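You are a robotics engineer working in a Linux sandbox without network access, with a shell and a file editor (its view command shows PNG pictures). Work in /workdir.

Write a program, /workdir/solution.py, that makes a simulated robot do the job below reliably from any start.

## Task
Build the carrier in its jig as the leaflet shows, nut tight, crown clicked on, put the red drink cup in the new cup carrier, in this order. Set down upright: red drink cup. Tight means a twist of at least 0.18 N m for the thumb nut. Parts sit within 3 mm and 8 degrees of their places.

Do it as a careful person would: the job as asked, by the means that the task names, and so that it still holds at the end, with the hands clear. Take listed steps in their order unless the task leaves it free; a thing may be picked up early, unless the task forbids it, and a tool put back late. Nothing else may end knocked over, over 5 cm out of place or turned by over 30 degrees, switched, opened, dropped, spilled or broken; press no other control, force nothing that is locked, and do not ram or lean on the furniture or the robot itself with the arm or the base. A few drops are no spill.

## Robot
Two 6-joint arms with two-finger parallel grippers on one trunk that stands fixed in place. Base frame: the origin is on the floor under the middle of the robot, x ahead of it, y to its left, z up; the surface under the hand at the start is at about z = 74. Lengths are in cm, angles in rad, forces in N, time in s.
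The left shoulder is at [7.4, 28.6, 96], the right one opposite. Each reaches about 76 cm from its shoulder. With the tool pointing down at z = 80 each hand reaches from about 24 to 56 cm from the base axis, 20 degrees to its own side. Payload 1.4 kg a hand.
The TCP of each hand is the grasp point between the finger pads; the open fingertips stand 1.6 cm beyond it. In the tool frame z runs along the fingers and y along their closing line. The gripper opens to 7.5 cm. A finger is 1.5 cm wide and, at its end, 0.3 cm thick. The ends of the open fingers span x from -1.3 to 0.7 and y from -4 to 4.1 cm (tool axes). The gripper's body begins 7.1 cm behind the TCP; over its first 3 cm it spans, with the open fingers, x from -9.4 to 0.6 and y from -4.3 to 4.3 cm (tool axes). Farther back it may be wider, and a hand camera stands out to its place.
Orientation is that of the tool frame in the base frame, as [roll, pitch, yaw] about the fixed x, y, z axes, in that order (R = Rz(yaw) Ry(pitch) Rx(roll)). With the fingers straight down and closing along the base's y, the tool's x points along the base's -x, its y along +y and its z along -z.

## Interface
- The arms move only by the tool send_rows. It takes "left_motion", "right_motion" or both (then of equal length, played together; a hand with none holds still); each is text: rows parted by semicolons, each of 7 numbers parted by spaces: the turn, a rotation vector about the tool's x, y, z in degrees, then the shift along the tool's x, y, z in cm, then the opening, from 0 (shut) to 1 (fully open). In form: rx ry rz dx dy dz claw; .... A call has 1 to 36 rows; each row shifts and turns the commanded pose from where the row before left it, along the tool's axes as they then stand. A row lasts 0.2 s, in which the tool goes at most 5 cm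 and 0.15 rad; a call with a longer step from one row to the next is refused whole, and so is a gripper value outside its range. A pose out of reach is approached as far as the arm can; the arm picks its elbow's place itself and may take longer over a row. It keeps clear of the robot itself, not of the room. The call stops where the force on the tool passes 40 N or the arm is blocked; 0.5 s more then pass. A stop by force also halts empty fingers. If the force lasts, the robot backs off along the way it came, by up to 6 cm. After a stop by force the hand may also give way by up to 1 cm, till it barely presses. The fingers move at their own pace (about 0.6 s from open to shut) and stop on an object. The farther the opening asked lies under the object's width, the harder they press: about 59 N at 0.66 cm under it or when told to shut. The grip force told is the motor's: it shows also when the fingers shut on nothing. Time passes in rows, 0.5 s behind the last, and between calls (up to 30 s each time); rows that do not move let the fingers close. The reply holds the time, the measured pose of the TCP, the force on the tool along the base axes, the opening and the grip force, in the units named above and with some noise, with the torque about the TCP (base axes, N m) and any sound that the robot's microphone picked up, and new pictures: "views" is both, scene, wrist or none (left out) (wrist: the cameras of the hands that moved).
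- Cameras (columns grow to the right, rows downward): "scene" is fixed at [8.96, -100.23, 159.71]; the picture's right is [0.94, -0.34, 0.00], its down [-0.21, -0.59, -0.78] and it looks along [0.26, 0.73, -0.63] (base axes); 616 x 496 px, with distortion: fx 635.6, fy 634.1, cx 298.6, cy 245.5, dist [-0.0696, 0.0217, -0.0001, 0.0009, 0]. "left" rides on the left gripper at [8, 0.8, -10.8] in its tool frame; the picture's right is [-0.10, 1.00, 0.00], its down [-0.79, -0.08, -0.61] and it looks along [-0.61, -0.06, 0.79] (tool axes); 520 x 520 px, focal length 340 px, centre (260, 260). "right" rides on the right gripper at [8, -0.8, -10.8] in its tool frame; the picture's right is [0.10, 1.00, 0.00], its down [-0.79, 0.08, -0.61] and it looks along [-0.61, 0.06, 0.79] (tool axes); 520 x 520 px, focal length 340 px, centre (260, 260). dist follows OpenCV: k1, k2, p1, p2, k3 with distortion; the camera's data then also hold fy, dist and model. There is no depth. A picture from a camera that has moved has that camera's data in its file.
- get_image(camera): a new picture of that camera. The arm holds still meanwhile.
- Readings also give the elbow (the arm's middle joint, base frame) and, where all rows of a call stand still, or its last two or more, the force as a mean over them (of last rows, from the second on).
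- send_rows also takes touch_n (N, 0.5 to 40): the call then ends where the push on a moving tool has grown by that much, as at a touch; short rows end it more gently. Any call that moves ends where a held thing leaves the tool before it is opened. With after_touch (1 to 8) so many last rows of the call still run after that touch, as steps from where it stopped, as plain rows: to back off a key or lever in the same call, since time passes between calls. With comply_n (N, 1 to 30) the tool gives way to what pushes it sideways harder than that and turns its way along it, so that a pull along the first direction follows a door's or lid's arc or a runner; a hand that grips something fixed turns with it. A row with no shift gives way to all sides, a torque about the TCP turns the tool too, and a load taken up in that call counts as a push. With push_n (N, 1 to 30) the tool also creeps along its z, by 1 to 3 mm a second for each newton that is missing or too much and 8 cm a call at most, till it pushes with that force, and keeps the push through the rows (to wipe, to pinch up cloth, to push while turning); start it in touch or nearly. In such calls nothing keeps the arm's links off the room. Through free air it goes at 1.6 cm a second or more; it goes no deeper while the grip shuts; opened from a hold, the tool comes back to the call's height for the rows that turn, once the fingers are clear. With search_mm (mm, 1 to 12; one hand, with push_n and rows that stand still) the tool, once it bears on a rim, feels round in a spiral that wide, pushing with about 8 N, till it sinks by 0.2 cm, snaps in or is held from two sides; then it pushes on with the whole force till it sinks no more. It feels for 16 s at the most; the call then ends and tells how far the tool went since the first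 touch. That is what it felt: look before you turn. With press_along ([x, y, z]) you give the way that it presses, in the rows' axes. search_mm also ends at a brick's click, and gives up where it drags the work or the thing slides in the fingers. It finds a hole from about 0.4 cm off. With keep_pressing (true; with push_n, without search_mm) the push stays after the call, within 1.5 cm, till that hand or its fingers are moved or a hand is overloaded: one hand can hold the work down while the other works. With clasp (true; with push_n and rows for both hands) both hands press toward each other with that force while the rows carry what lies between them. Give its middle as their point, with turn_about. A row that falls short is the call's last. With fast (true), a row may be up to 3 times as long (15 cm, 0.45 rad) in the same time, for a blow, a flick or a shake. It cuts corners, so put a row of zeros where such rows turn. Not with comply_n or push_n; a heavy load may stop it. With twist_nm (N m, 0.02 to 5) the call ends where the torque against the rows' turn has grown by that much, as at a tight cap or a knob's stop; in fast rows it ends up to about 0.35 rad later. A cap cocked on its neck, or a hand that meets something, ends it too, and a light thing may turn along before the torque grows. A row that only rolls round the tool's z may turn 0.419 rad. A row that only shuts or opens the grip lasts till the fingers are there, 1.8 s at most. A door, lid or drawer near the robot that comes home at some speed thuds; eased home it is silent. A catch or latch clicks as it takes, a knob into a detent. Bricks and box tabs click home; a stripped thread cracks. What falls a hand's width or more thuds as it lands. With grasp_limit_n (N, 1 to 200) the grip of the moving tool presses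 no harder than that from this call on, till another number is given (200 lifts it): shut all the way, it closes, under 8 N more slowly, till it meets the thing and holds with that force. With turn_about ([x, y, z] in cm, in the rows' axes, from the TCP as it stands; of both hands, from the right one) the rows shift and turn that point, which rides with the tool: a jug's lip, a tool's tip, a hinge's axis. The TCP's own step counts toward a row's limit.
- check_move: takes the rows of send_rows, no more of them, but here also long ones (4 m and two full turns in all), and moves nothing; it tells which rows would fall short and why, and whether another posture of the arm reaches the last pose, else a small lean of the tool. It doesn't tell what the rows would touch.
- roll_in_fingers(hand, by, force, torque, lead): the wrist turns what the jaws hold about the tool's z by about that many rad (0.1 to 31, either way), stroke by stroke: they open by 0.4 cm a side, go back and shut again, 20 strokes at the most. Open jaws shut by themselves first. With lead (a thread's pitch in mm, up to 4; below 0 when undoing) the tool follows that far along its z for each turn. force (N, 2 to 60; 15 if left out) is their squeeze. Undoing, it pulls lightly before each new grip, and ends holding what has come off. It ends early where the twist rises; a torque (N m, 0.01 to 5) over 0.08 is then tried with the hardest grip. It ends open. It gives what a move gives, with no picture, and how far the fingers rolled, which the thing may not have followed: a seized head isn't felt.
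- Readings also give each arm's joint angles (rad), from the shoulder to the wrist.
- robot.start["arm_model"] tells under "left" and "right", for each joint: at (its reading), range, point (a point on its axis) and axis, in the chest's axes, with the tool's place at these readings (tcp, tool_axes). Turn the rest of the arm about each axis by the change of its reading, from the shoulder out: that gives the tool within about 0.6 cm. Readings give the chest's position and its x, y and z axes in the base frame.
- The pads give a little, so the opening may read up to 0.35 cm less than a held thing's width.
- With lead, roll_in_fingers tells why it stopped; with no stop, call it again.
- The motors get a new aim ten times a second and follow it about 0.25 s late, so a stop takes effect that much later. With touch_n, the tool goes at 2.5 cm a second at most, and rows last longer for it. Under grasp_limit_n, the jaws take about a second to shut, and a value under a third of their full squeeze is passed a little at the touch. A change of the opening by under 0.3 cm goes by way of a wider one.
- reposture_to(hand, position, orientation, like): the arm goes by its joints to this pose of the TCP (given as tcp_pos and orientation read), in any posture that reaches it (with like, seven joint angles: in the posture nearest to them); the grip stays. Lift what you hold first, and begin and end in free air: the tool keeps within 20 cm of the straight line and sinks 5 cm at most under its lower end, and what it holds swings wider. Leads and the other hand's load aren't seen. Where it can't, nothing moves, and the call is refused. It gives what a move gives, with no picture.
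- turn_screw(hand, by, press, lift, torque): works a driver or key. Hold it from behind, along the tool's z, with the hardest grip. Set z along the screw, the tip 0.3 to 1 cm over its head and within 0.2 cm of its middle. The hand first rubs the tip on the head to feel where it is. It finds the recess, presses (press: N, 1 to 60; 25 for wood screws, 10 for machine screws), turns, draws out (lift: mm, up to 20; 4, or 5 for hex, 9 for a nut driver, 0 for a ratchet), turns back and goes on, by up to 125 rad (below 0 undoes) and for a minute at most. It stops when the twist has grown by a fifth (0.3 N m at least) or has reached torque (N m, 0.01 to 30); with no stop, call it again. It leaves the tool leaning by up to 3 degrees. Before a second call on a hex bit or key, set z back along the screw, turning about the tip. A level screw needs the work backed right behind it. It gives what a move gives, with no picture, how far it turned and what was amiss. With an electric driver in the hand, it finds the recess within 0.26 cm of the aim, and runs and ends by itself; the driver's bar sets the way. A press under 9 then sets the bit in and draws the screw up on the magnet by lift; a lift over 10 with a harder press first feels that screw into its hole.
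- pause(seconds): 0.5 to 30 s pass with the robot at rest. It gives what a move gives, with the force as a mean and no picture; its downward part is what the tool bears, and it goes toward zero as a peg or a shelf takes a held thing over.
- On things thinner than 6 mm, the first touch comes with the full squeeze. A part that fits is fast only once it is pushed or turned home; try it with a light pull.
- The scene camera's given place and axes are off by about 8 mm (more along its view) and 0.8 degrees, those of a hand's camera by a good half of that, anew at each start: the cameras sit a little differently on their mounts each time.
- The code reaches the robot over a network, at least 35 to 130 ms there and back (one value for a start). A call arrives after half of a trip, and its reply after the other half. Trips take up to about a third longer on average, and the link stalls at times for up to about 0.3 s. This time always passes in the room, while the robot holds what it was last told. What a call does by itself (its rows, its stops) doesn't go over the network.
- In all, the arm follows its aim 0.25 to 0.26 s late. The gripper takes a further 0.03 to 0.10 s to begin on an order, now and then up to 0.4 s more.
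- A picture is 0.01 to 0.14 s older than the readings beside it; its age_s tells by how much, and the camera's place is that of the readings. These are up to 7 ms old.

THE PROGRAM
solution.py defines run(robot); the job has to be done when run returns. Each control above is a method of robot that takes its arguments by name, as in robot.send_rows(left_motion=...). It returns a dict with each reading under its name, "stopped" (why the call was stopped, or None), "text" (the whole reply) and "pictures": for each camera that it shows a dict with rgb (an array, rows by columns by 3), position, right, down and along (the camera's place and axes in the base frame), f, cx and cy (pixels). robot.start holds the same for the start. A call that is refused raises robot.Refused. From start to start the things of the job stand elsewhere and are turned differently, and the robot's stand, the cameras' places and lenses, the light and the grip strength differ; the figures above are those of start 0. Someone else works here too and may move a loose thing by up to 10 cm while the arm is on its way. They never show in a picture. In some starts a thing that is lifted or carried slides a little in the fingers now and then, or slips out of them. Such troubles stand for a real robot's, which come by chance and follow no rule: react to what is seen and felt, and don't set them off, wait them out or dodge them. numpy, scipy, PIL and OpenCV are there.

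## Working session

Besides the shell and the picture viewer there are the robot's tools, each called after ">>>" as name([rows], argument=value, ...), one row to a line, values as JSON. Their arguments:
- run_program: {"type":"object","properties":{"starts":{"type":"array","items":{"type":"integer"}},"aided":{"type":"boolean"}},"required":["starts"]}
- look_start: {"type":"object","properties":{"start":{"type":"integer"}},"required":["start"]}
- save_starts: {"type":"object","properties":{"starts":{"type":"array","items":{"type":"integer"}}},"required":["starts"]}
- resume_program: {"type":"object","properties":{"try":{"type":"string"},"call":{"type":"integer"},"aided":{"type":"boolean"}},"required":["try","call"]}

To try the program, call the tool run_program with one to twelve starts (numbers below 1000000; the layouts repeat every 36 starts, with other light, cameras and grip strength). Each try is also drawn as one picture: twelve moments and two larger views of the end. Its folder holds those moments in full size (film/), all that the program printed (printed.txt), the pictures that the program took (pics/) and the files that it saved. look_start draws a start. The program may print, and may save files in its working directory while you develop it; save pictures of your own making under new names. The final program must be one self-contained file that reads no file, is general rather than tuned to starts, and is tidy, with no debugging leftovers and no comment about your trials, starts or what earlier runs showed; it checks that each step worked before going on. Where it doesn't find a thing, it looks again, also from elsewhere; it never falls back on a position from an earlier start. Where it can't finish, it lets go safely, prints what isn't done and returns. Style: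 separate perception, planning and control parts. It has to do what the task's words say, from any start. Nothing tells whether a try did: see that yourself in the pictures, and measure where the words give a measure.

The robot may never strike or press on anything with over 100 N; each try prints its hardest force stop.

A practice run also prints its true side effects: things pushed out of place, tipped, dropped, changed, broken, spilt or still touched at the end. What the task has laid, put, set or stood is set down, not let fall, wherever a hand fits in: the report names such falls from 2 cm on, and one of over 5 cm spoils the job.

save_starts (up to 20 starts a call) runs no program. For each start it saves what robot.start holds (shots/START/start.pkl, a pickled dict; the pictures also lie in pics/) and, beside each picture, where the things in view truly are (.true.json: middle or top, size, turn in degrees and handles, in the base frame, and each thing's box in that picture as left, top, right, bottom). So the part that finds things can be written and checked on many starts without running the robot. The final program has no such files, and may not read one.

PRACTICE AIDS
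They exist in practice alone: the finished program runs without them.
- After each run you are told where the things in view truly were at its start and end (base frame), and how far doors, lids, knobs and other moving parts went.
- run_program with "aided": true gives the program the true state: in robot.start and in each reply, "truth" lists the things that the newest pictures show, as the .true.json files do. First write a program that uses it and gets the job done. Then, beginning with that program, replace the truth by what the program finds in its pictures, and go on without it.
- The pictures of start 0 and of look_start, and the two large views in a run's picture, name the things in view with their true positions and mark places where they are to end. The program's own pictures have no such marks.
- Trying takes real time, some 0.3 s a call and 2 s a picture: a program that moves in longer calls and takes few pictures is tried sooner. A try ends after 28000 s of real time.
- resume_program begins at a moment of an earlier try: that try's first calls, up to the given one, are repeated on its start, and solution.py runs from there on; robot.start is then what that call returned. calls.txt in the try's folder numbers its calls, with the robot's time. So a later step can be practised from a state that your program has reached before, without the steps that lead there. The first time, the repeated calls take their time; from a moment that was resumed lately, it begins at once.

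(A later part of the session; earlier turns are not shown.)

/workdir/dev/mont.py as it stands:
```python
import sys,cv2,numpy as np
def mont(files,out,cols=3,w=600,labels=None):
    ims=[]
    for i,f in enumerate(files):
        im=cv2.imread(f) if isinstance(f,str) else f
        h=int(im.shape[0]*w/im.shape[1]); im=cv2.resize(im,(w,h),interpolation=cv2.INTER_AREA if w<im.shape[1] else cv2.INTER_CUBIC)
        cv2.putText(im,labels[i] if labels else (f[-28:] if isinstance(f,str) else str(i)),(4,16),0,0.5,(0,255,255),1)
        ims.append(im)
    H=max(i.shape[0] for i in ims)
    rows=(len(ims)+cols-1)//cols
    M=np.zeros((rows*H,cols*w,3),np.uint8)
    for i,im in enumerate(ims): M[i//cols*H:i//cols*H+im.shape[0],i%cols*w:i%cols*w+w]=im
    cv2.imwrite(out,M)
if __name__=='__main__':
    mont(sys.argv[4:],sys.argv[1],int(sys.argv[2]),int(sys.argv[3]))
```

```bash
cd /workdir; cat src/60_arm.py
```

```text
# ======================================================================================
# Control: one soft arm
# ======================================================================================

class Trouble(Exception):
    """A step did not work as planned."""


class Arm:
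    """Drives an arm by its joints. Friction makes each joint stop short of its aim, so the aim leads by that lag."""

    LAG = np.array([0.35, 1.35, 0.9, 1.35, 0.95, 0.8]) * DEG
    STIFFNESS = np.array([80, 80, 80, 10, 10, 10.0])

    def __init__(self, robot, estimate, planner, hand):
        self.robot, self.estimate, self.planner, self.hand = robot, estimate, planner, hand
        self.kinematics = estimate.kinematics[hand]
        self.aim, self.sure = self.kinematics.zero, False
        self.lag = {1: self.LAG.copy(), -1: self.LAG.copy()}
        self.opening, self.sounds = FULL_OPENING, []
        self.note(robot.start)

    @property
    def joints(self):
        return self.estimate.joints[self.hand]

    @property
    def tool(self):
        return self.estimate.tool(self.hand)

    def note(self, reply):
        self.reply = reply
        self.sounds += [str(reply["heard"])] if reply.get("heard") else []
        self.width, self.force = reply[f"{self.hand}_width"], np.array(reply[f"{self.hand}_force"])
        self.torque = np.array(reply[f"{self.hand}_torque"])
        self.estimate.moved(self.hand, np.array(reply[f"{self.hand}_joint angles"])[Kinematics.JOINTS])

    def call(self, control, **arguments):
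        """Use one of the robot's controls. Where that is cut short, the robot's aim is no longer known."""
        try:
            self.note(getattr(self.robot, control)(**arguments))
            why = self.reply["stopped"] or next((key for key in self.reply if "out of reach" in key), None)
        except self.robot.Refused as refusal:
            why = str(refusal)
        if why:
            self.aim, self.sure = self.joints, False
            self.planner.margin += 0.4 * ("out of reach" in why)
            raise Trouble(why)

    def send(self, aims, openings=None, **options):
        """Play joint aims, one a row."""
        openings = [self.opening] * len(aims) if openings is None else openings
        rows, last = [], self.kinematics.forward(self.aim)
        for aim, opening in zip(aims, openings):
            aim = np.clip(aim, self.kinematics.low + [0, 0, 0.27, 0, 0, 0] + 0.004, self.kinematics.high - 0.004)
            twist = twist_between(last, self.kinematics.forward(aim))
            count = int(max(np.linalg.norm(twist[:3]) / 0.14, np.linalg.norm(twist[3:]) / 4.6)) + 1
            for share in np.arange(1, count + 1) / count:
                tool = self.kinematics.forward(self.aim + share * (aim - self.aim))
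                step, last = inverse(last) @ tool, tool
                numbers = [*rotvec(step) / DEG, *step[:3, 3], np.clip(opening / FULL_OPENING, 0, 1)]
                rows.append(" ".join(f"{number:.5f}" for number in numbers))
            self.aim, self.opening = aim, opening
        for first in range(0, len(rows), 36):
            self.call("send_rows", **{f"{self.hand}_motion": ";".join(rows[first:first + 36])}, **options)

    def anchor(self):
        """Make the robot's aim known again, by sending it to where the arm is. Only in free air."""
        self.aim = np.clip(self.joints, self.kinematics.low + 0.02, self.kinematics.high - 0.02)
        tool = self.kinematics.forward(self.aim)
        self.call("reposture_to", hand=self.hand, position=tool[:3, 3].tolist(), like=np.insert(self.aim, 2, 0).tolist(),
                  orientation=Rotation.from_matrix(tool[:3, :3]).as_euler("xyz").tolist())
        self.sure = True

    def lead(self, path, least=0.1 * DEG):
        """The aims that draw the joints along a path, and the way that each joint last goes."""
        at, aim, way, aims = self.joints.copy(), self.aim.copy(), np.zeros(6), []
        for joints in path:
            for sign in (1, -1):
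                going = sign * (joints - at) > least
                aim[going], at[going], way[going] = (joints + sign * self.lag[sign])[going], joints[going], sign
            aims.append(aim.copy())
        return aims, way

    def follow(self, path, hold=0, learn=True):
        """Go along joint readings, one a row."""
        if not np.isfinite(path).all():
            raise Trouble("a pose is out of reach")
        before = self.joints
        aims, way = self.lead(path)
        self.send(aims + aims[-1:] * hold)
        if learn:
            for sign in (1, -1):
                seen = np.clip(sign * (self.aim - self.joints), -0.3 * DEG, 2.2 * self.LAG + 0.3 * DEG)
                moved = (way == sign) & (abs(self.joints - before) > 0.2 * DEG)
                self.lag[sign][moved] += 0.6 * (seen - self.lag[sign])[moved]
                stuck = (way == sign) & ~moved
                self.lag[sign][stuck] = np.minimum(self.lag[sign] + 0.08 * DEG, 2.2 * self.LAG + 0.3 * DEG)[stuck]

    def paced(self, path, speed):
        """The path thinned out to rows of about speed cm, with a gentle start and end."""
        path = np.vstack([self.joints, path])
        tools = [self.kinematics.forward(joints) for joints in path]
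        twists = np.array([twist_between(a, b) for a, b in zip(tools, tools[1:])])
        lengths = np.maximum(np.linalg.norm(twists[:, 3:], axis=1), 28 * np.linalg.norm(twists[:, :3], axis=1)) + 1e-6
        ways = unit(twists[:, 3:])
        corners = np.r_[0, (ways[1:] * ways[:-1]).sum(1) < 0.7] * (lengths > 0.1)
        along = np.r_[0, np.cumsum(lengths + 0.8 * speed * corners)]
        phase = np.linspace(0, 1, int(1.25 * along[-1] / speed) + 3)[1:]
        marks = along[-1] * (phase - 0.25 * np.sin(2 * np.pi * phase) / (2 * np.pi))
        return np.array([np.interp(marks, along, column) for column in path.T]).T

    def travel(self, goal, speed=3.0):
        """Go to a tool pose over whatever lies between."""
        if not self.sure:
            self.anchor()
        path = self.planner.route(self.hand, goal, max(self.width, self.opening))
        if path is None:
            raise Trouble("there is no free way")
        self.follow(self.paced(path, speed), hold=1)

    def slide(self, goal, speed=1.0, learn=True):
        """Go straight to a tool pose."""
        path = self.planner.line(self.hand, self.tool, goal, 0.5)
        if not np.isfinite(path).all():
            raise Trouble("a pose is out of reach")
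        self.follow(self.paced(path, speed), hold=2, learn=learn)

    def step(self, goal, learn=True):
        self.follow(self.estimate.readings(self.hand, goal)[None], hold=2, learn=learn)

    def miss(self, goal, point):
        """From where the goal has a point of the tool to where that point is."""
        return apply(self.tool, point) - apply(goal, point)

    def creep(self, goal, point, tolerance, tries=3):
        """Come down on a pose in short steps, so that no joint turns back, until a point of the tool is on its mark."""
        for attempt in range(tries):
            for rise in (0.9, 0.6, 0.35, 0.15, 0.0)[attempt == 0:]:
                self.step(shifted(goal, rise * Z))
            log("   creep", self.miss(goal, point) * 10)  #D
            if np.linalg.norm(self.miss(goal, point)[:2]) < tolerance:
                return

    def touch_down(self, goal):
        """Go down through a pose until something bears the tool or its load."""
        self.slide(shifted(goal, 0.3 * Z), speed=0.6)
        for depth in np.arange(0.1, 4.5, 0.25):
            self.step(shifted(goal, -depth * Z), learn=False)
            if self.miss(goal, TIP)[2] + depth > 0.6:
                return

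    def grip(self, opening, force=200):
        self.send([self.aim], [opening], grasp_limit_n=force)

    def push(self, force):
        """Lean on the fingertips with this much more force, by aiming the springy joints beyond them."""
        tip = apply(self.kinematics.forward(self.joints), TIP)
        more = self.kinematics.jacobian(self.joints, tip)[3:].T @ force / 100 / self.STIFFNESS
        self.send([self.aim + share * more for share in (0.25, 0.5, 0.75, 1, 1, 1)])

    def picture(self):
        self.send([self.aim], views="wrist")
        return Picture(self.reply["pictures"][self.hand], self.hand, self.width)
```

```bash
cd /workdir; head -c 29000 src/70_job.py
```

```text
# ======================================================================================
# The job
# ======================================================================================

@dataclass
class Seat:
    """Where a part belongs on its base, and heights over that: it is free of all from clear on, meets its guide
    at entry, is let go at rest, and counts as put in below home. play is its room to the sides."""
    base: str
    offset: tuple
    clear: float
    entry: float
    rest: float
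    home: float
    play: float


SEATS = {
    "sole": Seat("jig", (0, 0, 1.2), 0.8, 0.3, -0.3, 0.22, 0.2),
    "ballast": Seat("sole", (0, 0, 0.4), 4.7, 2.25, -0.2, 0.35, 0.075),
    "magnet 1": Seat("ballast", (0, 2.61, 0), 1.0, 1.0, -0.1, 0.5, 0.05),
    "magnet 2": Seat("ballast", (0, -2.61, 0), 1.0, 1.0, -0.1, 0.5, 0.05),
    "shell": Seat("sole", (0, 0, 0.4), 4.7, 2.45, -0.2, 0.3, 0.04),
    "washer": Seat("sole", (0, 0, 2.9), 2.2, 2.2, 0.2, 0.5, 0.05),
    "nut": Seat("sole", (0, 0, 3.4), 1.7, 1.7, 0.6, 1.2, 0.05),
    "crown": Seat("shell", (0, 0, 2.6), 2.1, 1.4, -0.1, 0.6, 0.09),
    "cup": Seat("crown", (0, 0, 2.6), 1.0, 1.0, -0.2, 0.6, 0.15),
}

# The twist (N m) by which the nut is made tight, over what its free run takes.
TWIST = 0.35

# Points of the table to look at, for the left arm: x, y, the tool's heading and pitch, and the opening.
SURVEY = ((44, 8, -20, 14, 7.5), (28, 6, -25, 4, 4.5), (27, 32, 0, 4, 7.5), (44, 33, 5, 14, 6.0),
          (60, 36, 8, 25, 7.5), (59, 12, -15, 25, 7.5), (36, 44, 20, 8, 7.5), (53, 46, 20, 22, 7.5))


class Job:
    def __init__(self, robot):
        self.estimate = Estimate(robot.start)
        self.sight, self.planner = Sight(self.estimate), Planner(self.estimate)
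        self.arms = {hand: Arm(robot, self.estimate, self.planner, hand) for hand in HANDS}
        self.parked = {hand: False for hand in HANDS}
        self.done, self.mishaps = [], 0

    # ---- looking

    def use(self, hand):
        """The arm, with any other one out of its way."""
        for other, side in zip(HANDS, (1, -1)):
            if other != hand and not self.parked[other]:
                self.arms[other].travel(pose((24, 44 * side, 100), pointing(0.6 * side, 0.1)), speed=4.0)
                self.parked[other] = True
        if hand:
            self.parked[hand] = False
            return self.arms[hand]

    def look(self, arm, empty=False, review=None):
        """Take a picture, follow what is known and look for the rest. Tells which things were at their places."""
        picture = arm.picture()
        seen = self.sight.read(picture, empty)
        if review and review.shape.waist:
            self.sight.review(picture, review)
        for thing, there in seen.items():
            fixed = thing.built or thing.holder or (thing.name == "jig" and self.estimate["sole"].built)
            if there is False and not fixed and thing.pose is not None and thing.misses > min(thing.sightings - 1, 2):
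                log("lost", thing.name)  #D
                self.estimate.forget(thing)
        for thing in self.estimate.things.values():
            if thing.pose is None:
                seen[thing] = self.sight.find(picture, thing)
        debug_look(self, picture, seen)  #D
        return seen

    def survey(self, things):
        """Look over the table until these things are known."""
        for hand, side in zip(HANDS, (1, -1)):
            for count, (x, y, yaw, pitch, opening) in enumerate(SURVEY):
                missing = [thing for thing in things if thing.pose is None]
                mine = [thing for thing in missing if len(things) == 1 or
                        (thing.name in ("cup", "crown", "nut", "washer", "crown board")) == (hand == "right")]
                if not mine and (count >= 4 or len(things) == 1):
                    break
                arm, axes = self.use(hand), pointing(side * yaw * DEG, pitch * DEG)
                eye = np.array([x, side * y, TABLE + 1]) - 39 * axes @ [-np.sin(13 * DEG), 0, np.cos(13 * DEG)]
                arm.opening = opening
                with contextlib.suppress(Trouble):
                    arm.travel(pose(eye - axes @ camera_mount(hand)[:3, 3], axes), speed=4.0)
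                self.look(arm, empty=True)

    def inspect(self, point, distance, headings=(0, -20, 20, -45, 45)):
        """Look at a point with the hand on its side, or else the other."""
        hands = sorted(HANDS, key=lambda hand: np.linalg.norm(point - self.arms[hand].kinematics.base) + 8 * self.parked[hand])
        for hand in hands:
            view = self.planner.view(hand, point, distance, headings=headings)
            if view is not None:
                arm = self.use(hand)
                arm.opening = FULL_OPENING
                arm.travel(view, speed=4.0)
                return self.look(arm, empty=True)
        return {}

    def locate(self, thing):
        """Make sure that a thing is known: look around where it was, then all over the table."""
        if thing.last is not None:
            for distance, shift, headings in ((30, (0, 0), (0, -20, 20)), (28, (-9, 0), (0, -20, 20)),
                                              (28, (2, 8), (-45, -20)), (28, (2, -8), (45, 20)),
                                              (28, (8, 0), (0, -20, 20)), (23, (0, 0), (-45, 45))):
                if thing.pose is None:
                    self.inspect(np.r_[thing.last[:2, 3] + shift, TABLE + 2], distance, headings)
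        if thing.pose is None:
            self.survey([thing])
        if thing.pose is None:
            raise Trouble(f"the {thing.name} is nowhere to be seen")

    def verify(self, thing):
        """Have a close look at a thing, from other sides too if need be; forget it if it does not show."""
        for headings in ((0, -20, 20), (-45, -20), (45, 20)):
            if thing.pose is None or self.inspect(thing.pose[:3, 3], 21 + thing.shape.height, headings).get(thing):
                return
        if thing.pose is not None:
            self.estimate.forget(thing)

    def watch(self, arm, thing):
        """Look at a held thing, which may have slid in the fingers."""
        for slack in (0.1, 1.0, 2.5, 5.0):
            if arm.width < 0.2:
                break
            self.estimate.loosen(thing, slack * np.array([3 * DEG, 4 * DEG, 3 * DEG, 0.15, 0.04, 0.25]))
            if self.look(arm).get(thing) is not False:
                return
        raise Trouble(f"the {thing.name} has slipped")

    # ---- where parts belong

    def seat(self, thing):
        seat = SEATS[thing.name]
        if self.estimate[seat.base].pose is None:
            raise Trouble(f"the {seat.base} is not where it was")
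        return self.estimate[seat.base].pose @ pose(seat.offset)

    def offset(self, thing):
        """From the thing's seat to the thing."""
        return self.estimate.place(thing)[:3, 3] - self.seat(thing)[:3, 3]

    def seated(self, thing):
        if thing.pose is None:
            return False
        seat, shape, miss = SEATS[thing.name], thing.shape, inverse(self.seat(thing)) @ thing.pose
        turn = abs(wrap(heading(miss), shape.period)) if shape.period else 0
        log("  seated?", thing.name, miss[:3, 3] * 10, lean(miss) / DEG, turn / DEG)  #D
        return (np.hypot(*miss[:2, 3]) < seat.play + 0.2 and turn < 7 * DEG and lean(miss) < 12 * DEG
                and -0.5 < miss[2, 3] + shape.radius * lean(miss) < seat.home)

    def tie(self, thing):
        """Take in that a thing sits on its seat."""
        seat, parts = SEATS[thing.name], [0, 1, 3, 4, 5]
        spread = np.array([0.3 * DEG, 0.3 * DEG, 0, 0.6 * seat.play, 0.6 * seat.play, 0.02])
        change = np.r_[np.cross(thing.pose[:3, 2], self.seat(thing)[:3, 2]), -self.offset(thing)]
        self.estimate.impose(self.estimate.relative_rows(thing, self.estimate[seat.base])[parts], change[parts], spread[parts])

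    # ---- picking up and setting down

    def pick(self, thing, move):
        arm, grip, estimate = self.use(move.hand), move.grip, self.estimate
        planned = thing.pose

        def goal(rise):
            return shifted(spun(thing.pose, move.lift_spin) @ grip.tool, rise * Z)

        def confirm(empty=False, review=None):
            there = self.look(arm, empty, review).get(thing)
            if there is False and thing.pose is not None:
                there = self.look(arm).get(thing)
            if there is False and thing.pose is not None:
                estimate.forget(thing)
            if thing.pose is None or gap(thing.pose, planned) > 1.5 or thing.pose[:3, 2] @ planned[:3, 2] < 0.95 or \
                    abs(thing.pose[2, 3] - planned[2, 3]) > 1.0 or thing.sightings < 2:
                raise Trouble(f"the {thing.name} is not as it was")
            return there

        over = apply(thing.pose, thing.shape.points)[:, 2].max() - apply(goal(0), TIP)[2]
        arm.opening = max(grip.approach, 4.5)
        arm.travel(self.planner.raised(arm.hand, goal(over), 6))
        confirm(empty=True, review=thing)
        arm.opening = grip.approach
        arm.slide(goal(over + 3), speed=1.5)
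        confirm(review=thing)
        arm.slide(goal(over + 1.1))
        if not confirm():
            estimate.forget(thing)
            raise Trouble(f"the {thing.name} does not show under the hand")
        arm.creep(goal(over + 0.2), TIP, 0.2)
        arm.slide(goal(-0.1), speed=0.5, learn=False)
        for _ in range(2):
            if arm.miss(goal(0), TIP)[2] > 0.12:
                arm.push(-2 * Z)
        confirm()
        log("before grip", arm.miss(goal(0), TIP) * 10, arm.force)  #D
        estimate.hand_over(thing, arm.hand)
        arm.grip(0)
        log("gripped", arm.width, arm.force)  #D
        if abs(arm.width - grip.width) > min(0.4, 0.55 * grip.width):
            estimate.forget(thing)
            raise Trouble(f"the fingers missed the {thing.name}")
        estimate.loosen(thing, [2 * DEG, 1 * DEG, 2 * DEG, 0.06, 0.25, 0.04])
        touch = apply(spun(np.eye(4), move.lift_spin) @ grip.tool, TIP)
        rows = np.zeros((1, len(estimate.covariance)))
        rows[0, thing.slots] = np.r_[np.cross(thing.pose[:3, :3] @ touch, Y), Y]
        estimate.impose(rows, -apply(thing.pose, touch)[1:2], [0.04 if grip.width > 1 else 0.1], wary=False)
        self.look(arm)
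        arm.slide(shifted(arm.tool, 2.5 * Z), speed=0.8)
        self.watch(arm, thing)

    def holding(self, thing, move, place, rise):
        """The tool's pose at which the held thing is level and by rise over a place."""
        turn = heading(spun(place, move.set_spin) @ move.grip.tool @ thing.pose)
        if thing.shape.period:
            turn -= wrap(turn - heading(place), thing.shape.period)
        return pose(place[:3, 3] + rise * Z, rot(turn * Z)) @ inverse(thing.pose)

    def insert(self, thing, move):
        """Bring a held part over its seat, lower it until it goes in, and let go."""
        arm, seat, estimate = self.arms[move.hand], SEATS[thing.name], self.estimate

        def goal(rise, aside=0.0):
            return shifted(self.holding(thing, move, self.seat(thing), rise), aside)

        def press(rise, aside=0.0):
            arm.slide(goal(rise, aside), speed=0.4, learn=False)
            estimate.jostle(0.08, 0.4 * DEG)
            self.watch(arm, thing)
            log("pressed", self.offset(thing) * 10, arm.force)  #D
            return self.offset(thing)[2]

        arm.travel(self.planner.raised(arm.hand, goal(seat.clear + 1.0), 2.5), speed=1.5 if thing.name == "cup" else 2.5)
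        self.watch(arm, thing)
        arm.slide(goal(seat.clear + 1.0))
        self.watch(arm, thing)
        debug_mark(self, "over " + thing.name, move)  #D
        for attempt in range(10):
            aside = (attempt > 2) * 0.04 * attempt ** 0.7 * rot(2.4 * attempt * Z) @ X
            if attempt or seat.clear > seat.entry:
                arm.slide(goal(seat.entry + 1.1, aside), speed=0.7)
                self.watch(arm, thing)
            fingers = apply(goal(max(seat.rest, 0)), gripper_points(arm.hand, arm.width))
            if self.planner.clearance(fingers) < -0.3:
                raise Trouble(f"the {thing.name} sits badly in the fingers")
            arm.creep(goal(seat.entry + 0.25, aside), thing.pose[:3, 3], 0.5 * seat.play + 0.06)
            log("hover", self.offset(thing) * 10, arm.force)  #D
            if press(max(seat.entry - 0.9, seat.rest), aside) < max(seat.entry - 0.4, 0.17):
                break
        else:
            raise Trouble(f"the {thing.name} does not go in")
        if seat.entry - 0.9 > seat.rest:
            press(seat.rest)
        thing.built = True
        estimate.jostle(0.06, 0.3 * DEG)
        if not self.release(arm, thing, move.grip.release):
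            self.verify(thing)

    def release(self, arm, thing, opening, falls=False):
        """Let go and rise over the thing. True if it is then seen at its place."""
        self.estimate.hand_over(thing, None)
        self.estimate.loosen(thing, [1.5 * DEG] * 3 + [0.08, 0.08, 0.4])
        arm.grip(opening)
        over = apply(thing.pose, thing.shape.points)[:, 2].max() - apply(arm.tool, TIP)[2]
        arm.slide(shifted(arm.tool, (over + 1.5) * Z), speed=0.8)
        arm.opening = FULL_OPENING
        arm.slide(self.planner.raised(arm.hand, arm.tool, 6 if falls else 2), speed=0.8)
        if falls:
            self.estimate.forget(thing)
        return self.look(arm).get(thing)

    def set_down(self, thing, tool, falls=False):
        """Put a held thing on the table, with the tool at this pose. falls: it will settle otherwise than it is held."""
        arm = self.arms[thing.holder]
        arm.travel(shifted(tool, 2.0 * Z), speed=1.5 if thing.name == "cup" else 2.5)
        self.look(arm)
        arm.touch_down(shifted(tool, (TABLE - apply(tool @ thing.pose, thing.shape.points)[:, 2].min()) * Z))
        self.release(arm, thing, arm.width + 1.4, falls)

    def recover(self):
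        """After a mishap: set down what a hand still holds, and lift the hands clear."""
        for arm in self.arms.values():
            thing = self.estimate.load(arm.hand)
            if thing:
                arm.grip(0)
            if thing and arm.width > 0.2:
                arm.slide(self.planner.raised(arm.hand, arm.tool, 3), speed=0.8)
                tool = self.planner.aside(thing)
                if tool is not None and self.mishaps % 3:
                    self.set_down(thing, tool, falls=True)
                    continue
                arm.touch_down(arm.tool)
            if thing:
                self.estimate.forget(thing)
            if not self.parked[arm.hand]:
                arm.grip(min(arm.width + 1.2, FULL_OPENING))
                arm.slide(self.planner.raised(arm.hand, arm.tool, 6))

    # ---- the steps

    def mount(self, thing):
        """One go at bringing a part to its seat or nearer to that. True once it is seen to sit there."""
        self.locate(self.estimate["jig"])
        self.locate(thing)
        if not thing.built and self.seated(thing):
            self.verify(thing)
        if thing.pose is not None and not self.seated(thing):
            thing.built = False
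            self.carry(thing)
        thing.built = self.seated(thing)
        if thing.built and thing.name not in ("nut", "crown"):
            self.tie(thing)
        return thing.built

    def carry(self, thing):
        """Take a part to its seat; one that has toppled or is badly placed for that, first to another place on the table."""
        if thing.shape.waist and lean(thing.pose) > 25 * DEG:
            move, tool = self.planner.tumble(thing)
            if move is None:
                raise Trouble(f"no grip stands the {thing.name} up")
            log("flip", move.hand, lean(thing.pose) / DEG, lean(tool @ inverse(move.grip.tool)) / DEG, tool[:3, 3])  #D
            self.pick(thing, move)
            return self.set_down(thing, tool, falls=True)
        moves = self.planner.moves(thing, thing.pose, self.seat(thing))
        direct = moves[min(self.mishaps // 2, len(moves) - 1)] if moves else None
        if direct is None or direct.cost > 6:
            cost, move, place = self.planner.relay(thing, self.seat(thing))
            if move and (direct is None or cost < direct.cost):
                log("relay", move.hand, place[:3, 3], cost, direct and direct.cost)  #D
                self.pick(thing, move)
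                return self.set_down(thing, self.holding(thing, move, place, 0))
        if direct is None:
            self.estimate.forget(thing)
            raise Trouble(f"no grip brings the {thing.name} to its place")
        log("move", thing.name, direct.hand, direct.cost, np.arccos(-direct.grip.tool[2, 2]) / DEG)  #D
        self.pick(thing, direct)
        self.insert(thing, direct)

    def busy(self):
        return next((hand for hand in HANDS if not self.parked[hand]), None)

    def tighten(self, nut):
        """Run the nut down stroke by stroke; turn slowly near its seat, until the twist has grown by TWIST."""
        debug_mark(self, "tighten")  #D
        move = self.planner.stroke(self.seat(nut), 0.4, self.busy())
        arm, estimate, idle, heights = self.use(move.hand), self.estimate, [], []
        log("stroke", move.hand, move.cost, np.arccos(-move.grip.tool[2, 2]) / DEG, (move.lift_spin - move.set_spin) / DEG)  #D

        def goal(spin, rise=0.0):
            return pose(nut.pose[:3, 3] + rise * Z, rot(spin * Z)) @ move.grip.tool

        def turn(first, last):
            stalled = len(heights) > 4 and heights[-5] - heights[-1] < 0.05 and heights[-1] > 0.3
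            spins = np.linspace(first, last, int(abs(first - last) / (7 * DEG)) + 2)[1:]
            tools = np.array([goal(spin, -0.5 if stalled else -0.1) for spin in spins])
            arm.follow(estimate.readings(arm.hand, tools), hold=1, learn=False)
            return arm.torque[2] - (np.median(idle) if len(idle) > 2 else 0.08)

        arm.opening = move.grip.approach
        arm.travel(goal(move.lift_spin, 2.5))
        self.look(arm)
        twist = 0.0
        while twist < TWIST:
            if len(heights) > 60:
                raise Trouble("the nut does not get tight")
            arm.slide(goal(move.lift_spin), speed=3.5)
            estimate.loosen(nut, [0.3 * DEG] * 3 + [0.03, 0.03, 0.05])
            estimate.jostle(0.1, 0.3 * DEG)
            self.look(arm)
            if nut.misses > 3:
                estimate.forget(nut)
                raise Trouble("the nut is not on the stud")
            for _ in range(2):
                if np.linalg.norm(arm.miss(goal(move.lift_spin), TIP)) > 0.18:
                    arm.step(goal(move.lift_spin))
            heights.append(self.offset(nut)[2])
            near = heights[-1] < 0.2 or (heights[-1] < 0.35 and twist > 0.12)
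            arm.grip(0, 200 if near else 20)
            log("stroke", self.offset(nut) * 10, arm.width, arm.force)  #D
            if abs(arm.width - move.grip.width) > 0.5:
                raise Trouble("the fingers missed the nut")
            if near:
                spin, twist, loaded = move.lift_spin, 0.0, 0.0
                while spin > move.set_spin and loaded < 20 * DEG and twist < TWIST:
                    step = 8 * DEG if twist < 0.07 else max((TWIST - twist) / 8, 1.5 * DEG)
                    twist, spin, loaded = turn(spin, spin - step), spin - step, loaded + step * (twist >= 0.07)
                    log("  twist", spin / DEG, twist, (arm.aim - arm.joints)[5] / DEG, arm.width)  #D
            else:
                twist = min(turn(move.lift_spin, move.set_spin), 0.9 * TWIST)
                idle.append(arm.torque[2])
                log("  twist", twist)  #D
                if twist > 0.15 and heights[-1] > 0.35:
                    turn(move.set_spin, move.lift_spin)
            arm.grip(move.grip.release)
        arm.slide(shifted(arm.tool, 3.5 * Z))
        there = self.look(arm).get(nut)
        log("tight", self.offset(nut) * 10)  #D
        return there is not False and self.offset(nut)[2] < 0.3

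    def click(self, crown):
        """Press the crown home with the shut fingertips on the floor of its pocket. True if it has snapped in."""
        debug_mark(self, "click")  #D
        move = self.planner.stroke(self.seat(crown), 2.6, self.busy())
        arm, spin = self.use(move.hand), (move.lift_spin + move.set_spin) / 2

        def goal(rise):
            return pose(crown.pose[:3, 3] + rise * Z, rot(spin * Z)) @ move.grip.tool

        def snapped():
            return any("snap" in sound or "click" in sound for sound in arm.sounds)

        arm.opening, arm.sounds = 0, []
        arm.travel(goal(2.5))
        self.look(arm)
        arm.slide(goal(-0.3), speed=0.6, learn=False)
        aim = arm.aim
        for count in range(6):
            arm.push(-5 * Z)
            log("push", arm.force, (arm.tool - goal(0))[:3, 3] * 10)  #D
            if count and snapped():
                break
        arm.send([arm.aim + share * (aim - arm.aim) for share in (0.25, 0.5, 0.75, 1)])
        arm.slide(goal(2.5))
        arm.opening = FULL_OPENING
        self.estimate.loosen(crown, [2 * DEG, 2 * DEG, 0, 0.1, 0.1, 0.3])
        self.estimate.jostle(0.08, 0.4 * DEG)
        self.look(arm)
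        log("clicked", self.offset(crown) * 10, lean(crown.pose) / DEG)  #D
        home = self.seated(crown) and (snapped() or self.offset(crown)[2] < 0.08)
        if home:
            self.tie(crown)
        return home

    def fit(self, thing):
        """Mount a part and make it fast, with fresh tries after mishaps."""
        finish, self.mishaps = {"nut": self.tighten, "crown": self.click}.get(thing.name), 0
        why, upset = f"the {thing.name} does not stay in its place", False
        for _ in range(16):
            try:
                if upset:
                    self.recover()
                upset = False
                if self.mount(thing) and (finish is None or finish(thing)):
                    return
            except (Trouble, np.linalg.LinAlgError) as trouble:
                log("TROUBLE", trouble)  #D
                why, upset, self.mishaps = str(trouble), True, self.mishaps + 1
        raise Trouble(why)

    def build(self):
        for name in list(SEATS)[len(self.done):]:
            debug_mark(self, name)  #D
            self.fit(self.estimate[name])
            self.done.append(name)

    def withdraw(self):
        """Leave the hands empty and clear of the work."""
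        for _ in range(4):
            try:
                if any(map(self.estimate.load, HANDS)) or self.mishaps:
                    self.recover()
                return self.use(None)
            except Trouble:
                self.mishaps += 1


def run(robot):
    job = Job(robot)
    try:
        job.survey(list(job.estimate.things.values()))
        job.build()
    except Trouble as trouble:
        print(f"Not done: {', '.join(name for name in SEATS if name not in job.done)} ({trouble}).")
    job.withdraw()
```

```bash
cd /workdir; cat dev/build.py dev/hooks.py dev/sum.sh dev/lg.sh dev/sub.py; ls runs; ls runs/021*
```

```text
import glob,sys,json
src=''.join(open(f).read() for f in sorted(glob.glob('/workdir/src/[0-9]*.py')))
if 'final' in sys.argv:
    src=''.join(l for l in src.splitlines(True) if not l.rstrip().endswith('#D'))
else:
    src+=open('/workdir/dev/hooks.py').read()
    json.dump(dict(a.split('=') for a in sys.argv[1:] if '=' in a),open('/workdir/dev/cfg.json','w'))
compile(src,'solution.py','exec')
open('/workdir/solution.py','w').write(src)


# ---------------- development hooks ----------------
import sys, os, json, pickle, time, traceback, copy
sys.path.insert(0, '/workdir/dev')
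import ex
np.set_printoptions(precision=2, suppress=True, linewidth=200)
_D = dict(n=0, t0=time.time(), robot=None, truth={})
_cut = 0
_LOG = open('log.txt', 'w')
TN={'carrier jig':'jig','carrier sole':'sole','ballast weight':'ballast','sensor magnet':'magnet','carrier shell':'shell','washer':'washer','thumb nut':'nut','carrier crown':'crown','red drink cup':'cup','crown parts board':'crown board','sole parts board':'sole board'}
def log(*a):
    a = [round(float(x), 2) if isinstance(x, (float, np.floating)) else x for x in a]
    print(f"{_D['n']:4d}", *a, file=_LOG, flush=True)
class _Rec(ex.Rec):
    def save(s, n, k, r):
        if n != 'start': _D['n'] += 1
        ex.Rec.save(s, n, k, r)
        snd = {a: b for a, b in r.items() if 'sound' in a or 'hear' in a}
        if snd: log('SOUND', snd)
def _overlay(S, pic):
    E = S.estimate; im = pic.rgb[..., ::-1].copy()
    for t in E.known():
        e = S.edges(pic, t, E.place(t))
        if len(e.points) < 1: continue
        o, c = e.measure(2.0)
        for u, ok in zip(e.pixels, (abs(o) < 1.1) & (c > .3)):
            cv2.circle(im, tuple(np.round(u * 4).astype(int)), 3, (255, 0, 255) if ok else (255, 255, 0), -1, cv2.LINE_AA, 2)
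    return im
def debug_look(job, picture, seen):
    os.makedirs('ov', exist_ok=True)
    cv2.imwrite(f"ov/{_D['n']:04d}.jpg", _overlay(job.sight, picture)[:420])
    E = job.estimate; out = ''
    tr = _D['robot'].last.get('truth') or []
    if isinstance(tr, dict): tr = [x for v in tr.values() for x in (v if isinstance(v, list) else [v])]
    for x in tr:
        if x['name'] == 'carrier jig': _D['jig'] = np.array(x['centre']) * [1, 1, 0] + [0, 0, 74]
    f = _D.get('focus')
    if f and f in E.things and E[f].pose is not None and 'jig' in _D and E['jig'].pose is not None:
        t = E[f]; P = E.place(t); m = apply(P, [.8 if f == 'sole' else 0, 0, t.shape.height / 2]) - E['jig'].pose[:3, 3]
        c = [x for x in tr if TN.get(x['name']) == f.rstrip(' 12')]
        if c:
            x = min(c, key=lambda x: np.linalg.norm(m + _D['jig'] - x['centre']))
            out = f"| {f} true {np.array(x['centre']) - _D['jig']} y{x['yaw'] + 90} t{x['tilt']} est {m} y{(heading(P) - heading(E['jig'].pose)) / DEG:.1f} t{lean(P) / DEG:.1f}"
    log('  look', picture.hand[0], ' '.join(('' if v else '-') + t.name.replace(' ', '')[:3] + t.name[-1] * (' ' in t.name) for t, v in seen.items() if v is not None and t.pose is not None), out)
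    if os.path.exists('/workdir/dev/SAVE'): pickle.dump(_state(job), open(f"ov/{_D['n']:04d}.pkl", 'wb'))
def _plain(v):
    if isinstance(v, dict): return all(_plain(k) and _plain(x) for k, x in v.items())
    if isinstance(v, (list, tuple, set)): return all(map(_plain, v))
    return v is None or isinstance(v, (np.ndarray, np.generic, float, int, str, bool))
def _objs(job):
    return dict(job=job, est=job.estimate, sight=job.sight, plan=job.planner, **{'arm ' + h: a for h, a in job.arms.items()}, **{'thing ' + n: t for n, t in job.estimate.things.items()})
def _state(job):
    return {k: {a: copy.deepcopy(v) for a, v in vars(o).items() if _plain(v) and a != 'reply'} for k, o in _objs(job).items()}
def debug_mark(job, name, move=None):
    log('=====', name, f"clock {_D['robot'].last['clock']:.0f} real {time.time() - _D['t0']:.0f}")
    if name in job.estimate.things: _D['focus'] = name
    if name in ('tighten', 'click'): _D['focus'] = dict(tighten='nut', click='crown')[name]
    m = move and dict(vars(move), grip=dict(vars(move.grip)))
    pickle.dump(dict(state=_state(job), n=_D['n'], start=_D['start'], name=name, move=m, focus=_D.get('focus'), jig=_D.get('jig')), open(f"ck_{_D['n']:04d}_{name.replace(' ', '_')}.pkl", 'wb'))
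    stop = _D['cfg'].get('stop')
    if stop and name == stop: raise SystemExit
_run = run
def run(robot):
    cfg = _D['cfg'] = json.load(open('/workdir/dev/cfg.json'))
    robot = _D['robot'] = _Rec(robot)
    try:
        if 'arm_model' in robot.start and robot.start['clock'] < 0.01:
            _D['start'] = {k: v for k, v in robot.start.items() if k != 'pictures'}
            if cfg.get('script'): exec(open(cfg['script']).read(), dict(globals(), job=Job(robot), robot=robot))
            else: _run(robot)
        else:
            ck = pickle.load(open(cfg['ck'], 'rb')); _D['n'] = ck['n']; open('n0', 'w').write(str(ck['n'])); _D['focus'] = ck['focus']
            if ck['jig'] is not None: _D['jig'] = ck['jig']
            robot.start = _D['start'] = ck['start']; job = Job(robot)
            for k, o in _objs(job).items(): vars(o).update(ck['state'][k])
            for a in job.arms.values(): a.reply = robot.last
            move = ck['move'] and Move(**dict(ck['move'], grip=Grip(**ck['move']['grip'])))
            if cfg.get('script'): exec(open(cfg['script']).read(), dict(globals(), job=job, move=move, robot=robot))
            else: job.build(); job.withdraw()
    except SystemExit: pass
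    except Exception as e:
        log(traceback.format_exc()); print('EXC', repr(e)[:200])
    log('END', f"clock {robot.last['clock']:.0f} real {time.time() - _D['t0']:.0f}")
for d in /workdir/runs/$1_start${2:-*}; do echo "## ${d##*/}"; awk '
/=====/ && !/over/ {printf "%s%s| %s %s ", (h>1?"x" h " ":""), q, $1, substr($3,1,4); h=0; q=""}
/ hover /{h++}
/ move /{printf "%s ", substr($(NF-2),1,1) int($NF)}
/ seated\? /{s=$0; sub(/.*\[/,"",s); sub(/\]/,"",s); n=split(s,a," "); q=sprintf("(%.1f %.1f %.0f) ",sqrt(a[1]^2+a[2]^2),a[3],a[4])}
/ tight /{s=$0; sub(/.*\[/,"",s); sub(/\]/,"",s); n=split(s,a," "); printf "z%.1f ",a[3]}
/SOUND/{s=$0; gsub(/.*: .|.}/,"",s); printf "<%s %s> ", $1, s; next}
/TROUBLE|lost|relay|Error|END|flip|NOTE/ && !/lost (sole|crown) board/{s=$0; gsub(/ +/," ",s); sub(/TROUBLE (the )?/,"!",s); printf "{%s} ", substr(s,2,80)}
END{print q}' $d/log.txt; done
# lg.sh run start from to
awk -v a=$3 -v b=$4 '$1>=a && $1<=b' /workdir/runs/$1_start$2/log.txt | grep -v "${5:-settle\|orient}" | sed 's/look \(.\) .*| [a-z 12]* true/\1 T/; s/ y[-0-9.]* t/ t/g' | tr -s ' ' | sed 's/\[ /[/g; s/ \]/]/g' | cut -c1-110
def sub(p,*pairs):
    p='/workdir/'+p;s=open(p).read()
    for a,b in zip(pairs[::2],pairs[1::2]):
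        assert s.count(a)==1,(s.count(a),a[:80])
        s=s.replace(a,b)
    open(p,'w').write(s)
def cut(p,a,b,new):
    p='/workdir/'+p;s=open(p).read()
    assert s.count(a)==1,(s.count(a),a)
    i=s.index(a);j=s.index(b,i+1) if b else len(s)
    open(p,'w').write(s[:i]+new+s[j:])
002_start1
004_start6
005_start0
006_start5
007_start18
007_start25
007_start26
007_start3
007_start30
007_start33
007_start4
007_start9
008_start0
008_start1
008_start3
008_start4
009_start0
009_start1
010_start0
010_start1
010_start11
010_start5
011_start0
011_start1
011_start11
011_start5
012_start1
013_start1
014_start0
014_start1
014_start3
014_start5
015_start0
016_start0
017_start0
017_start1
017_start11
017_start5
018_start1
019_start1
020_start18
020_start30
021_start18
021_start26
021_start3
021_start30
runs/021_start18:
calls.txt
ck_0020_sole.pkl
ck_0042_over_sole.pkl
ck_0174_over_sole.pkl
ck_0199_ballast.pkl
ck_0222_over_ballast.pkl
ck_0236_magnet_1.pkl
ck_0261_over_magnet_1.pkl
ck_0293_over_magnet_1.pkl
ck_0346_magnet_2.pkl
ck_0389_over_magnet_2.pkl
ck_0421_over_magnet_2.pkl
film
film.png
log.txt
ov
pics
printed.txt
rec.pkl
solution.py

runs/021_start26:
calls.txt
ck_0028_sole.pkl
ck_0049_over_sole.pkl
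ck_0122_ballast.pkl
film
film.png
log.txt
ov
pics
printed.txt
rec.pkl
solution.py

runs/021_start3:
calls.txt
ck_0020_sole.pkl
ck_0041_over_sole.pkl
ck_0053_ballast.pkl
ck_0074_over_ballast.pkl
ck_0093_magnet_1.pkl
ck_0135_over_magnet_1.pkl
ck_0147_magnet_2.pkl
ck_0167_over_magnet_2.pkl
ck_0199_over_magnet_2.pkl
ck_0231_over_magnet_2.pkl
film
film.png
log.txt
ov
pics
printed.txt
rec.pkl
solution.py

runs/021_start30:
calls.txt
ck_0022_sole.pkl
ck_0044_over_sole.pkl
ck_0056_ballast.pkl
ck_0077_over_ballast.pkl
ck_0096_magnet_1.pkl
ck_0118_over_magnet_1.pkl
ck_0130_magnet_2.pkl
ck_0150_over_magnet_2.pkl
ck_0167_shell.pkl
ck_0187_over_shell.pkl
ck_0201_washer.pkl
ck_0226_over_washer.pkl
ck_0243_nut.pkl
ck_0293_over_nut.pkl
ck_0305_tighten.pkl
ck_0565_crown.pkl
ck_0611_over_crown.pkl
ck_0648_click.pkl
ck_0657_cup.pkl
ck_0679_over_cup.pkl
film
film.png
log.txt
ov
pics
printed.txt
rec.pkl
solution.py
```

```bash
cd /workdir; cat dev/lib.py dev/why.py dev/t_plan.py; bash dev/sum.sh 021 | cut -c1-200 | head -120
```

```text
import sys,glob,time; sys.path.insert(0,'/workdir/dev')
import ex,kin0
from mont import mont
for _f in sorted(glob.glob('/workdir/src/[0-9]*.py')): exec(compile(open(_f).read(),_f,'exec'))
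np.set_printoptions(precision=2,suppress=True,linewidth=170)
def overlay(S,pic,things=None,z=1):
    E=S.estimate;im=cv2.resize(pic.rgb[...,::-1].copy(),None,fx=z,fy=z,interpolation=cv2.INTER_CUBIC)
    for t in things or E.known():
        if t.pose is None: continue
        e=S.edges(pic,t,E.place(t))
        if len(e.points)<1: continue
        o,c=e.measure(2.0)
        for u,ok in zip(e.pixels,(abs(o)<1.1)&(c>.3)):
            cv2.circle(im,tuple(np.round(((u+.5)*z-.5)*4).astype(int)),4,(255,0,255) if ok else (255,255,0),-1,cv2.LINE_AA,2)
    return im
TN={'carrier jig':'jig','carrier sole':'sole','ballast weight':'ballast','sensor magnet':'magnet','carrier shell':'shell','washer':'washer','thumb nut':'nut','carrier crown':'crown','red drink cup':'cup','crown parts board':'crown board','sole parts board':'sole board'}
def terr(t,place,truth):
    c=[x for x in truth if TN.get(x['name'])==t.name.rstrip(' 12')]
    if not c: return None
    m=apply(place,[.8 if t.name=='sole' else 0,0,t.shape.height/2+(.4 if t.name=='crown board' else 0)])
    x=min(c,key=lambda x:np.linalg.norm(m-x['centre']))
    return np.r_[m-x['centre'],wrap(heading(place)-(x['yaw']+90)*DEG,t.shape.period)/DEG if t.shape.period else 0,lean(place)/DEG-x['tilt']]
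import pickle,functools
def log(*a): pass
@functools.lru_cache(4)
def rec(run): return ex.load(run)
def restore(run,n):
    """estimate, sight and picture as they were after the look of call n"""
    L=rec(run);ck=sorted(glob.glob(f'/workdir/runs/{run}/ck_*.pkl'));c=pickle.load(open(ck[0],'rb')) if ck else None
    st=c['start'] if c else L[0][2];off=0
    if 'arm_model' not in L[0][2] or L[0][2]['clock']>0.01: off=int(open(f'/workdir/runs/{run}/n0').read())
    S=pickle.load(open(f'/workdir/runs/{run}/ov/{n:04d}.pkl','rb'));E=Estimate(st);vars(E).update(S['est'])
    for k,t in E.things.items(): vars(t).update(S['thing '+k])
    d=L[n-off][2];h,p=list(d['pictures'].items())[0];pic=Picture(p,h,d[h+'_width']);pic.mask_gripper(E.mount(h))
    return E,Sight(E),pic,d
def looks(run): return [int(f[-8:-4]) for f in sorted(glob.glob(f'/workdir/runs/{run}/ov/*.pkl'))]
def zoomed(S,pic,t,size=480,pad=1.25,gain=1):
    E=S.estimate;P=E.place(t);cam=E.camera(pic.hand);u=pic.project(cam,apply(P,t.shape.points))
    c=(u.min(0)+u.max(0))/2;r=(u.max(0)-u.min(0)).max()/2*pad+4;z=size/2/r
    M=np.array([[z,0,size/2-z*c[0]],[0,z,size/2-z*c[1]]])
    im=cv2.warpAffine(np.clip(pic.rgb[...,::-1]*float(gain),0,255).astype(np.uint8),M,(size,size),flags=cv2.INTER_CUBIC)
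    e=S.edges(pic,t,P)
    if len(e.points):
        o,cl=e.measure(2.0)
        for p,ok in zip(e.pixels@M[:,:2].T+M[:,2],(abs(o)<1.1)&(cl>.3)): cv2.circle(im,tuple(np.round(p*4).astype(int)),5,(255,0,255) if ok else (255,255,0),-1,cv2.LINE_AA,2)
    return im
from lib import *
ims=[];lab=[]
for a in sys.argv[1:]:
    run,n,name=a.split(':');r,s=run.split('_');run=f'{r}_start{s}';n=int(n);E,S,pic,d=restore(run,n);t=E[name.replace('_',' ')]
    if t.pose is None: t.pose=t.last
    rows,root,fit=S.match(pic,t);o='None' if fit is None else f'sup {fit.support:.2f} share {fit.share:.2f} surp {fit.surprise:.0f}'
    ims.append(zoomed(S,pic,t,pad=1.8));lab.append(a)
    E.loosen(t,[1.5*DEG]*3+[.2]*3);rows,root,fit=S.match(pic,t);print(a,o,'| wide','None' if fit is None else f'sup {fit.support:.2f} surp {fit.surprise:.0f} {fit.twist[3:]}')
mont(ims,'/workdir/dev/m1.png',min(4,len(ims)),400,lab)
from lib import *
def world(s):
    st=kin0.start(s);E=Estimate(st);tr=kin0.truth(s);n=0
    for k,v in tr.items():
        if k not in TN: continue
        for x in v:
            name=TN[k]
            if name=='magnet': n+=1;name+=f' {n}'
            t=E[name];R=rot((x['yaw']+90)*DEG*Z) if t.shape.period else np.eye(3)
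            c=np.array(x['centre'])-R@[.8*(name=='sole'),0,t.shape.height/2+(.4 if name=='crown board' else 0)]
            if t.shape.flat: c[2]=74
            t.pose=pose(c,R)
    return E
if __name__=='__main__':
  for s in map(int,sys.argv[1:]):
    E=world(s);P=Planner(E);J=E['jig'].pose;out=f'{s:2d}';t0=time.time()
    for name,g in (('sole',(0,0,1.2)),('ballast',(0,0,1.6)),('magnet 1',(0,2.6,1.9)),('magnet 2',(0,-2.6,1.9)),('shell',(0,0,1.6)),('washer',(0,0,4.3)),('nut',(0,0,4.5)),('crown',(0,0,4.1)),('cup',(0,0,6.7))):
        t=E[name]
        if t.pose is None: continue
        goal=J@pose(g);m=P.moves(t,t.pose,goal)
        if m:
            m=m[0];a=goal@pose(turn=rot(m.set_spin*Z))@m.grip.tool
            out+=f' {name[:3]}:{m.hand[0]}{np.arccos(-a[2,2])/DEG:.0f}/{m.cost:.1f}'
        else: out+=f' {name[:3]}:NONE   '
        t.pose=goal
    print(out,f'{time.time()-t0:.0f}s',flush=True)
## 021_start18
| 20 sole l28 {132 !sole does not go in} r13 {149 lost magnet 1} {150 !row 6 steps farther than a row can; nothing moved} r13 x12 (0.5 0.4 0) | 199 ball l28 {202 lost magnet 1} {206 lost washer} (1.0 
## 021_start26
| 28 sole l33 x8 (0.1 0.7 0) | 122 ball {122 relay left [29. 4. 74.] 3.73 None} <161 thud, thud> {164 !no grip brings the ballast to its place} r28 {205 lost ballast} {205 !ballast is not as it was} {
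## 021_start3
| 20 sole l3 (0.6 0.6 0) | 53 ball l3 (0.7 0.5 0) | 93 magn l2 {100 !magnet 1 is not as it was} l2 {111 !magnet 1 is not as it was} l7 (0.7 0.2 1) | 147 magn l27 {167 !magnet 2 sits badly in the finge
## 021_start30
| 22 sole l13 (0.3 0.4 0) | 56 ball l3 {96 lost magnet 1} (0.8 0.5 1) | 96 magn l3 (0.2 -0.9 1) | 130 magn l3 (1.2 -0.5 1) | 167 shel l8 (1.5 -0.7 0) | 201 wash l13 (0.7 2.3 0) | 243 nut {243 flip rig
```

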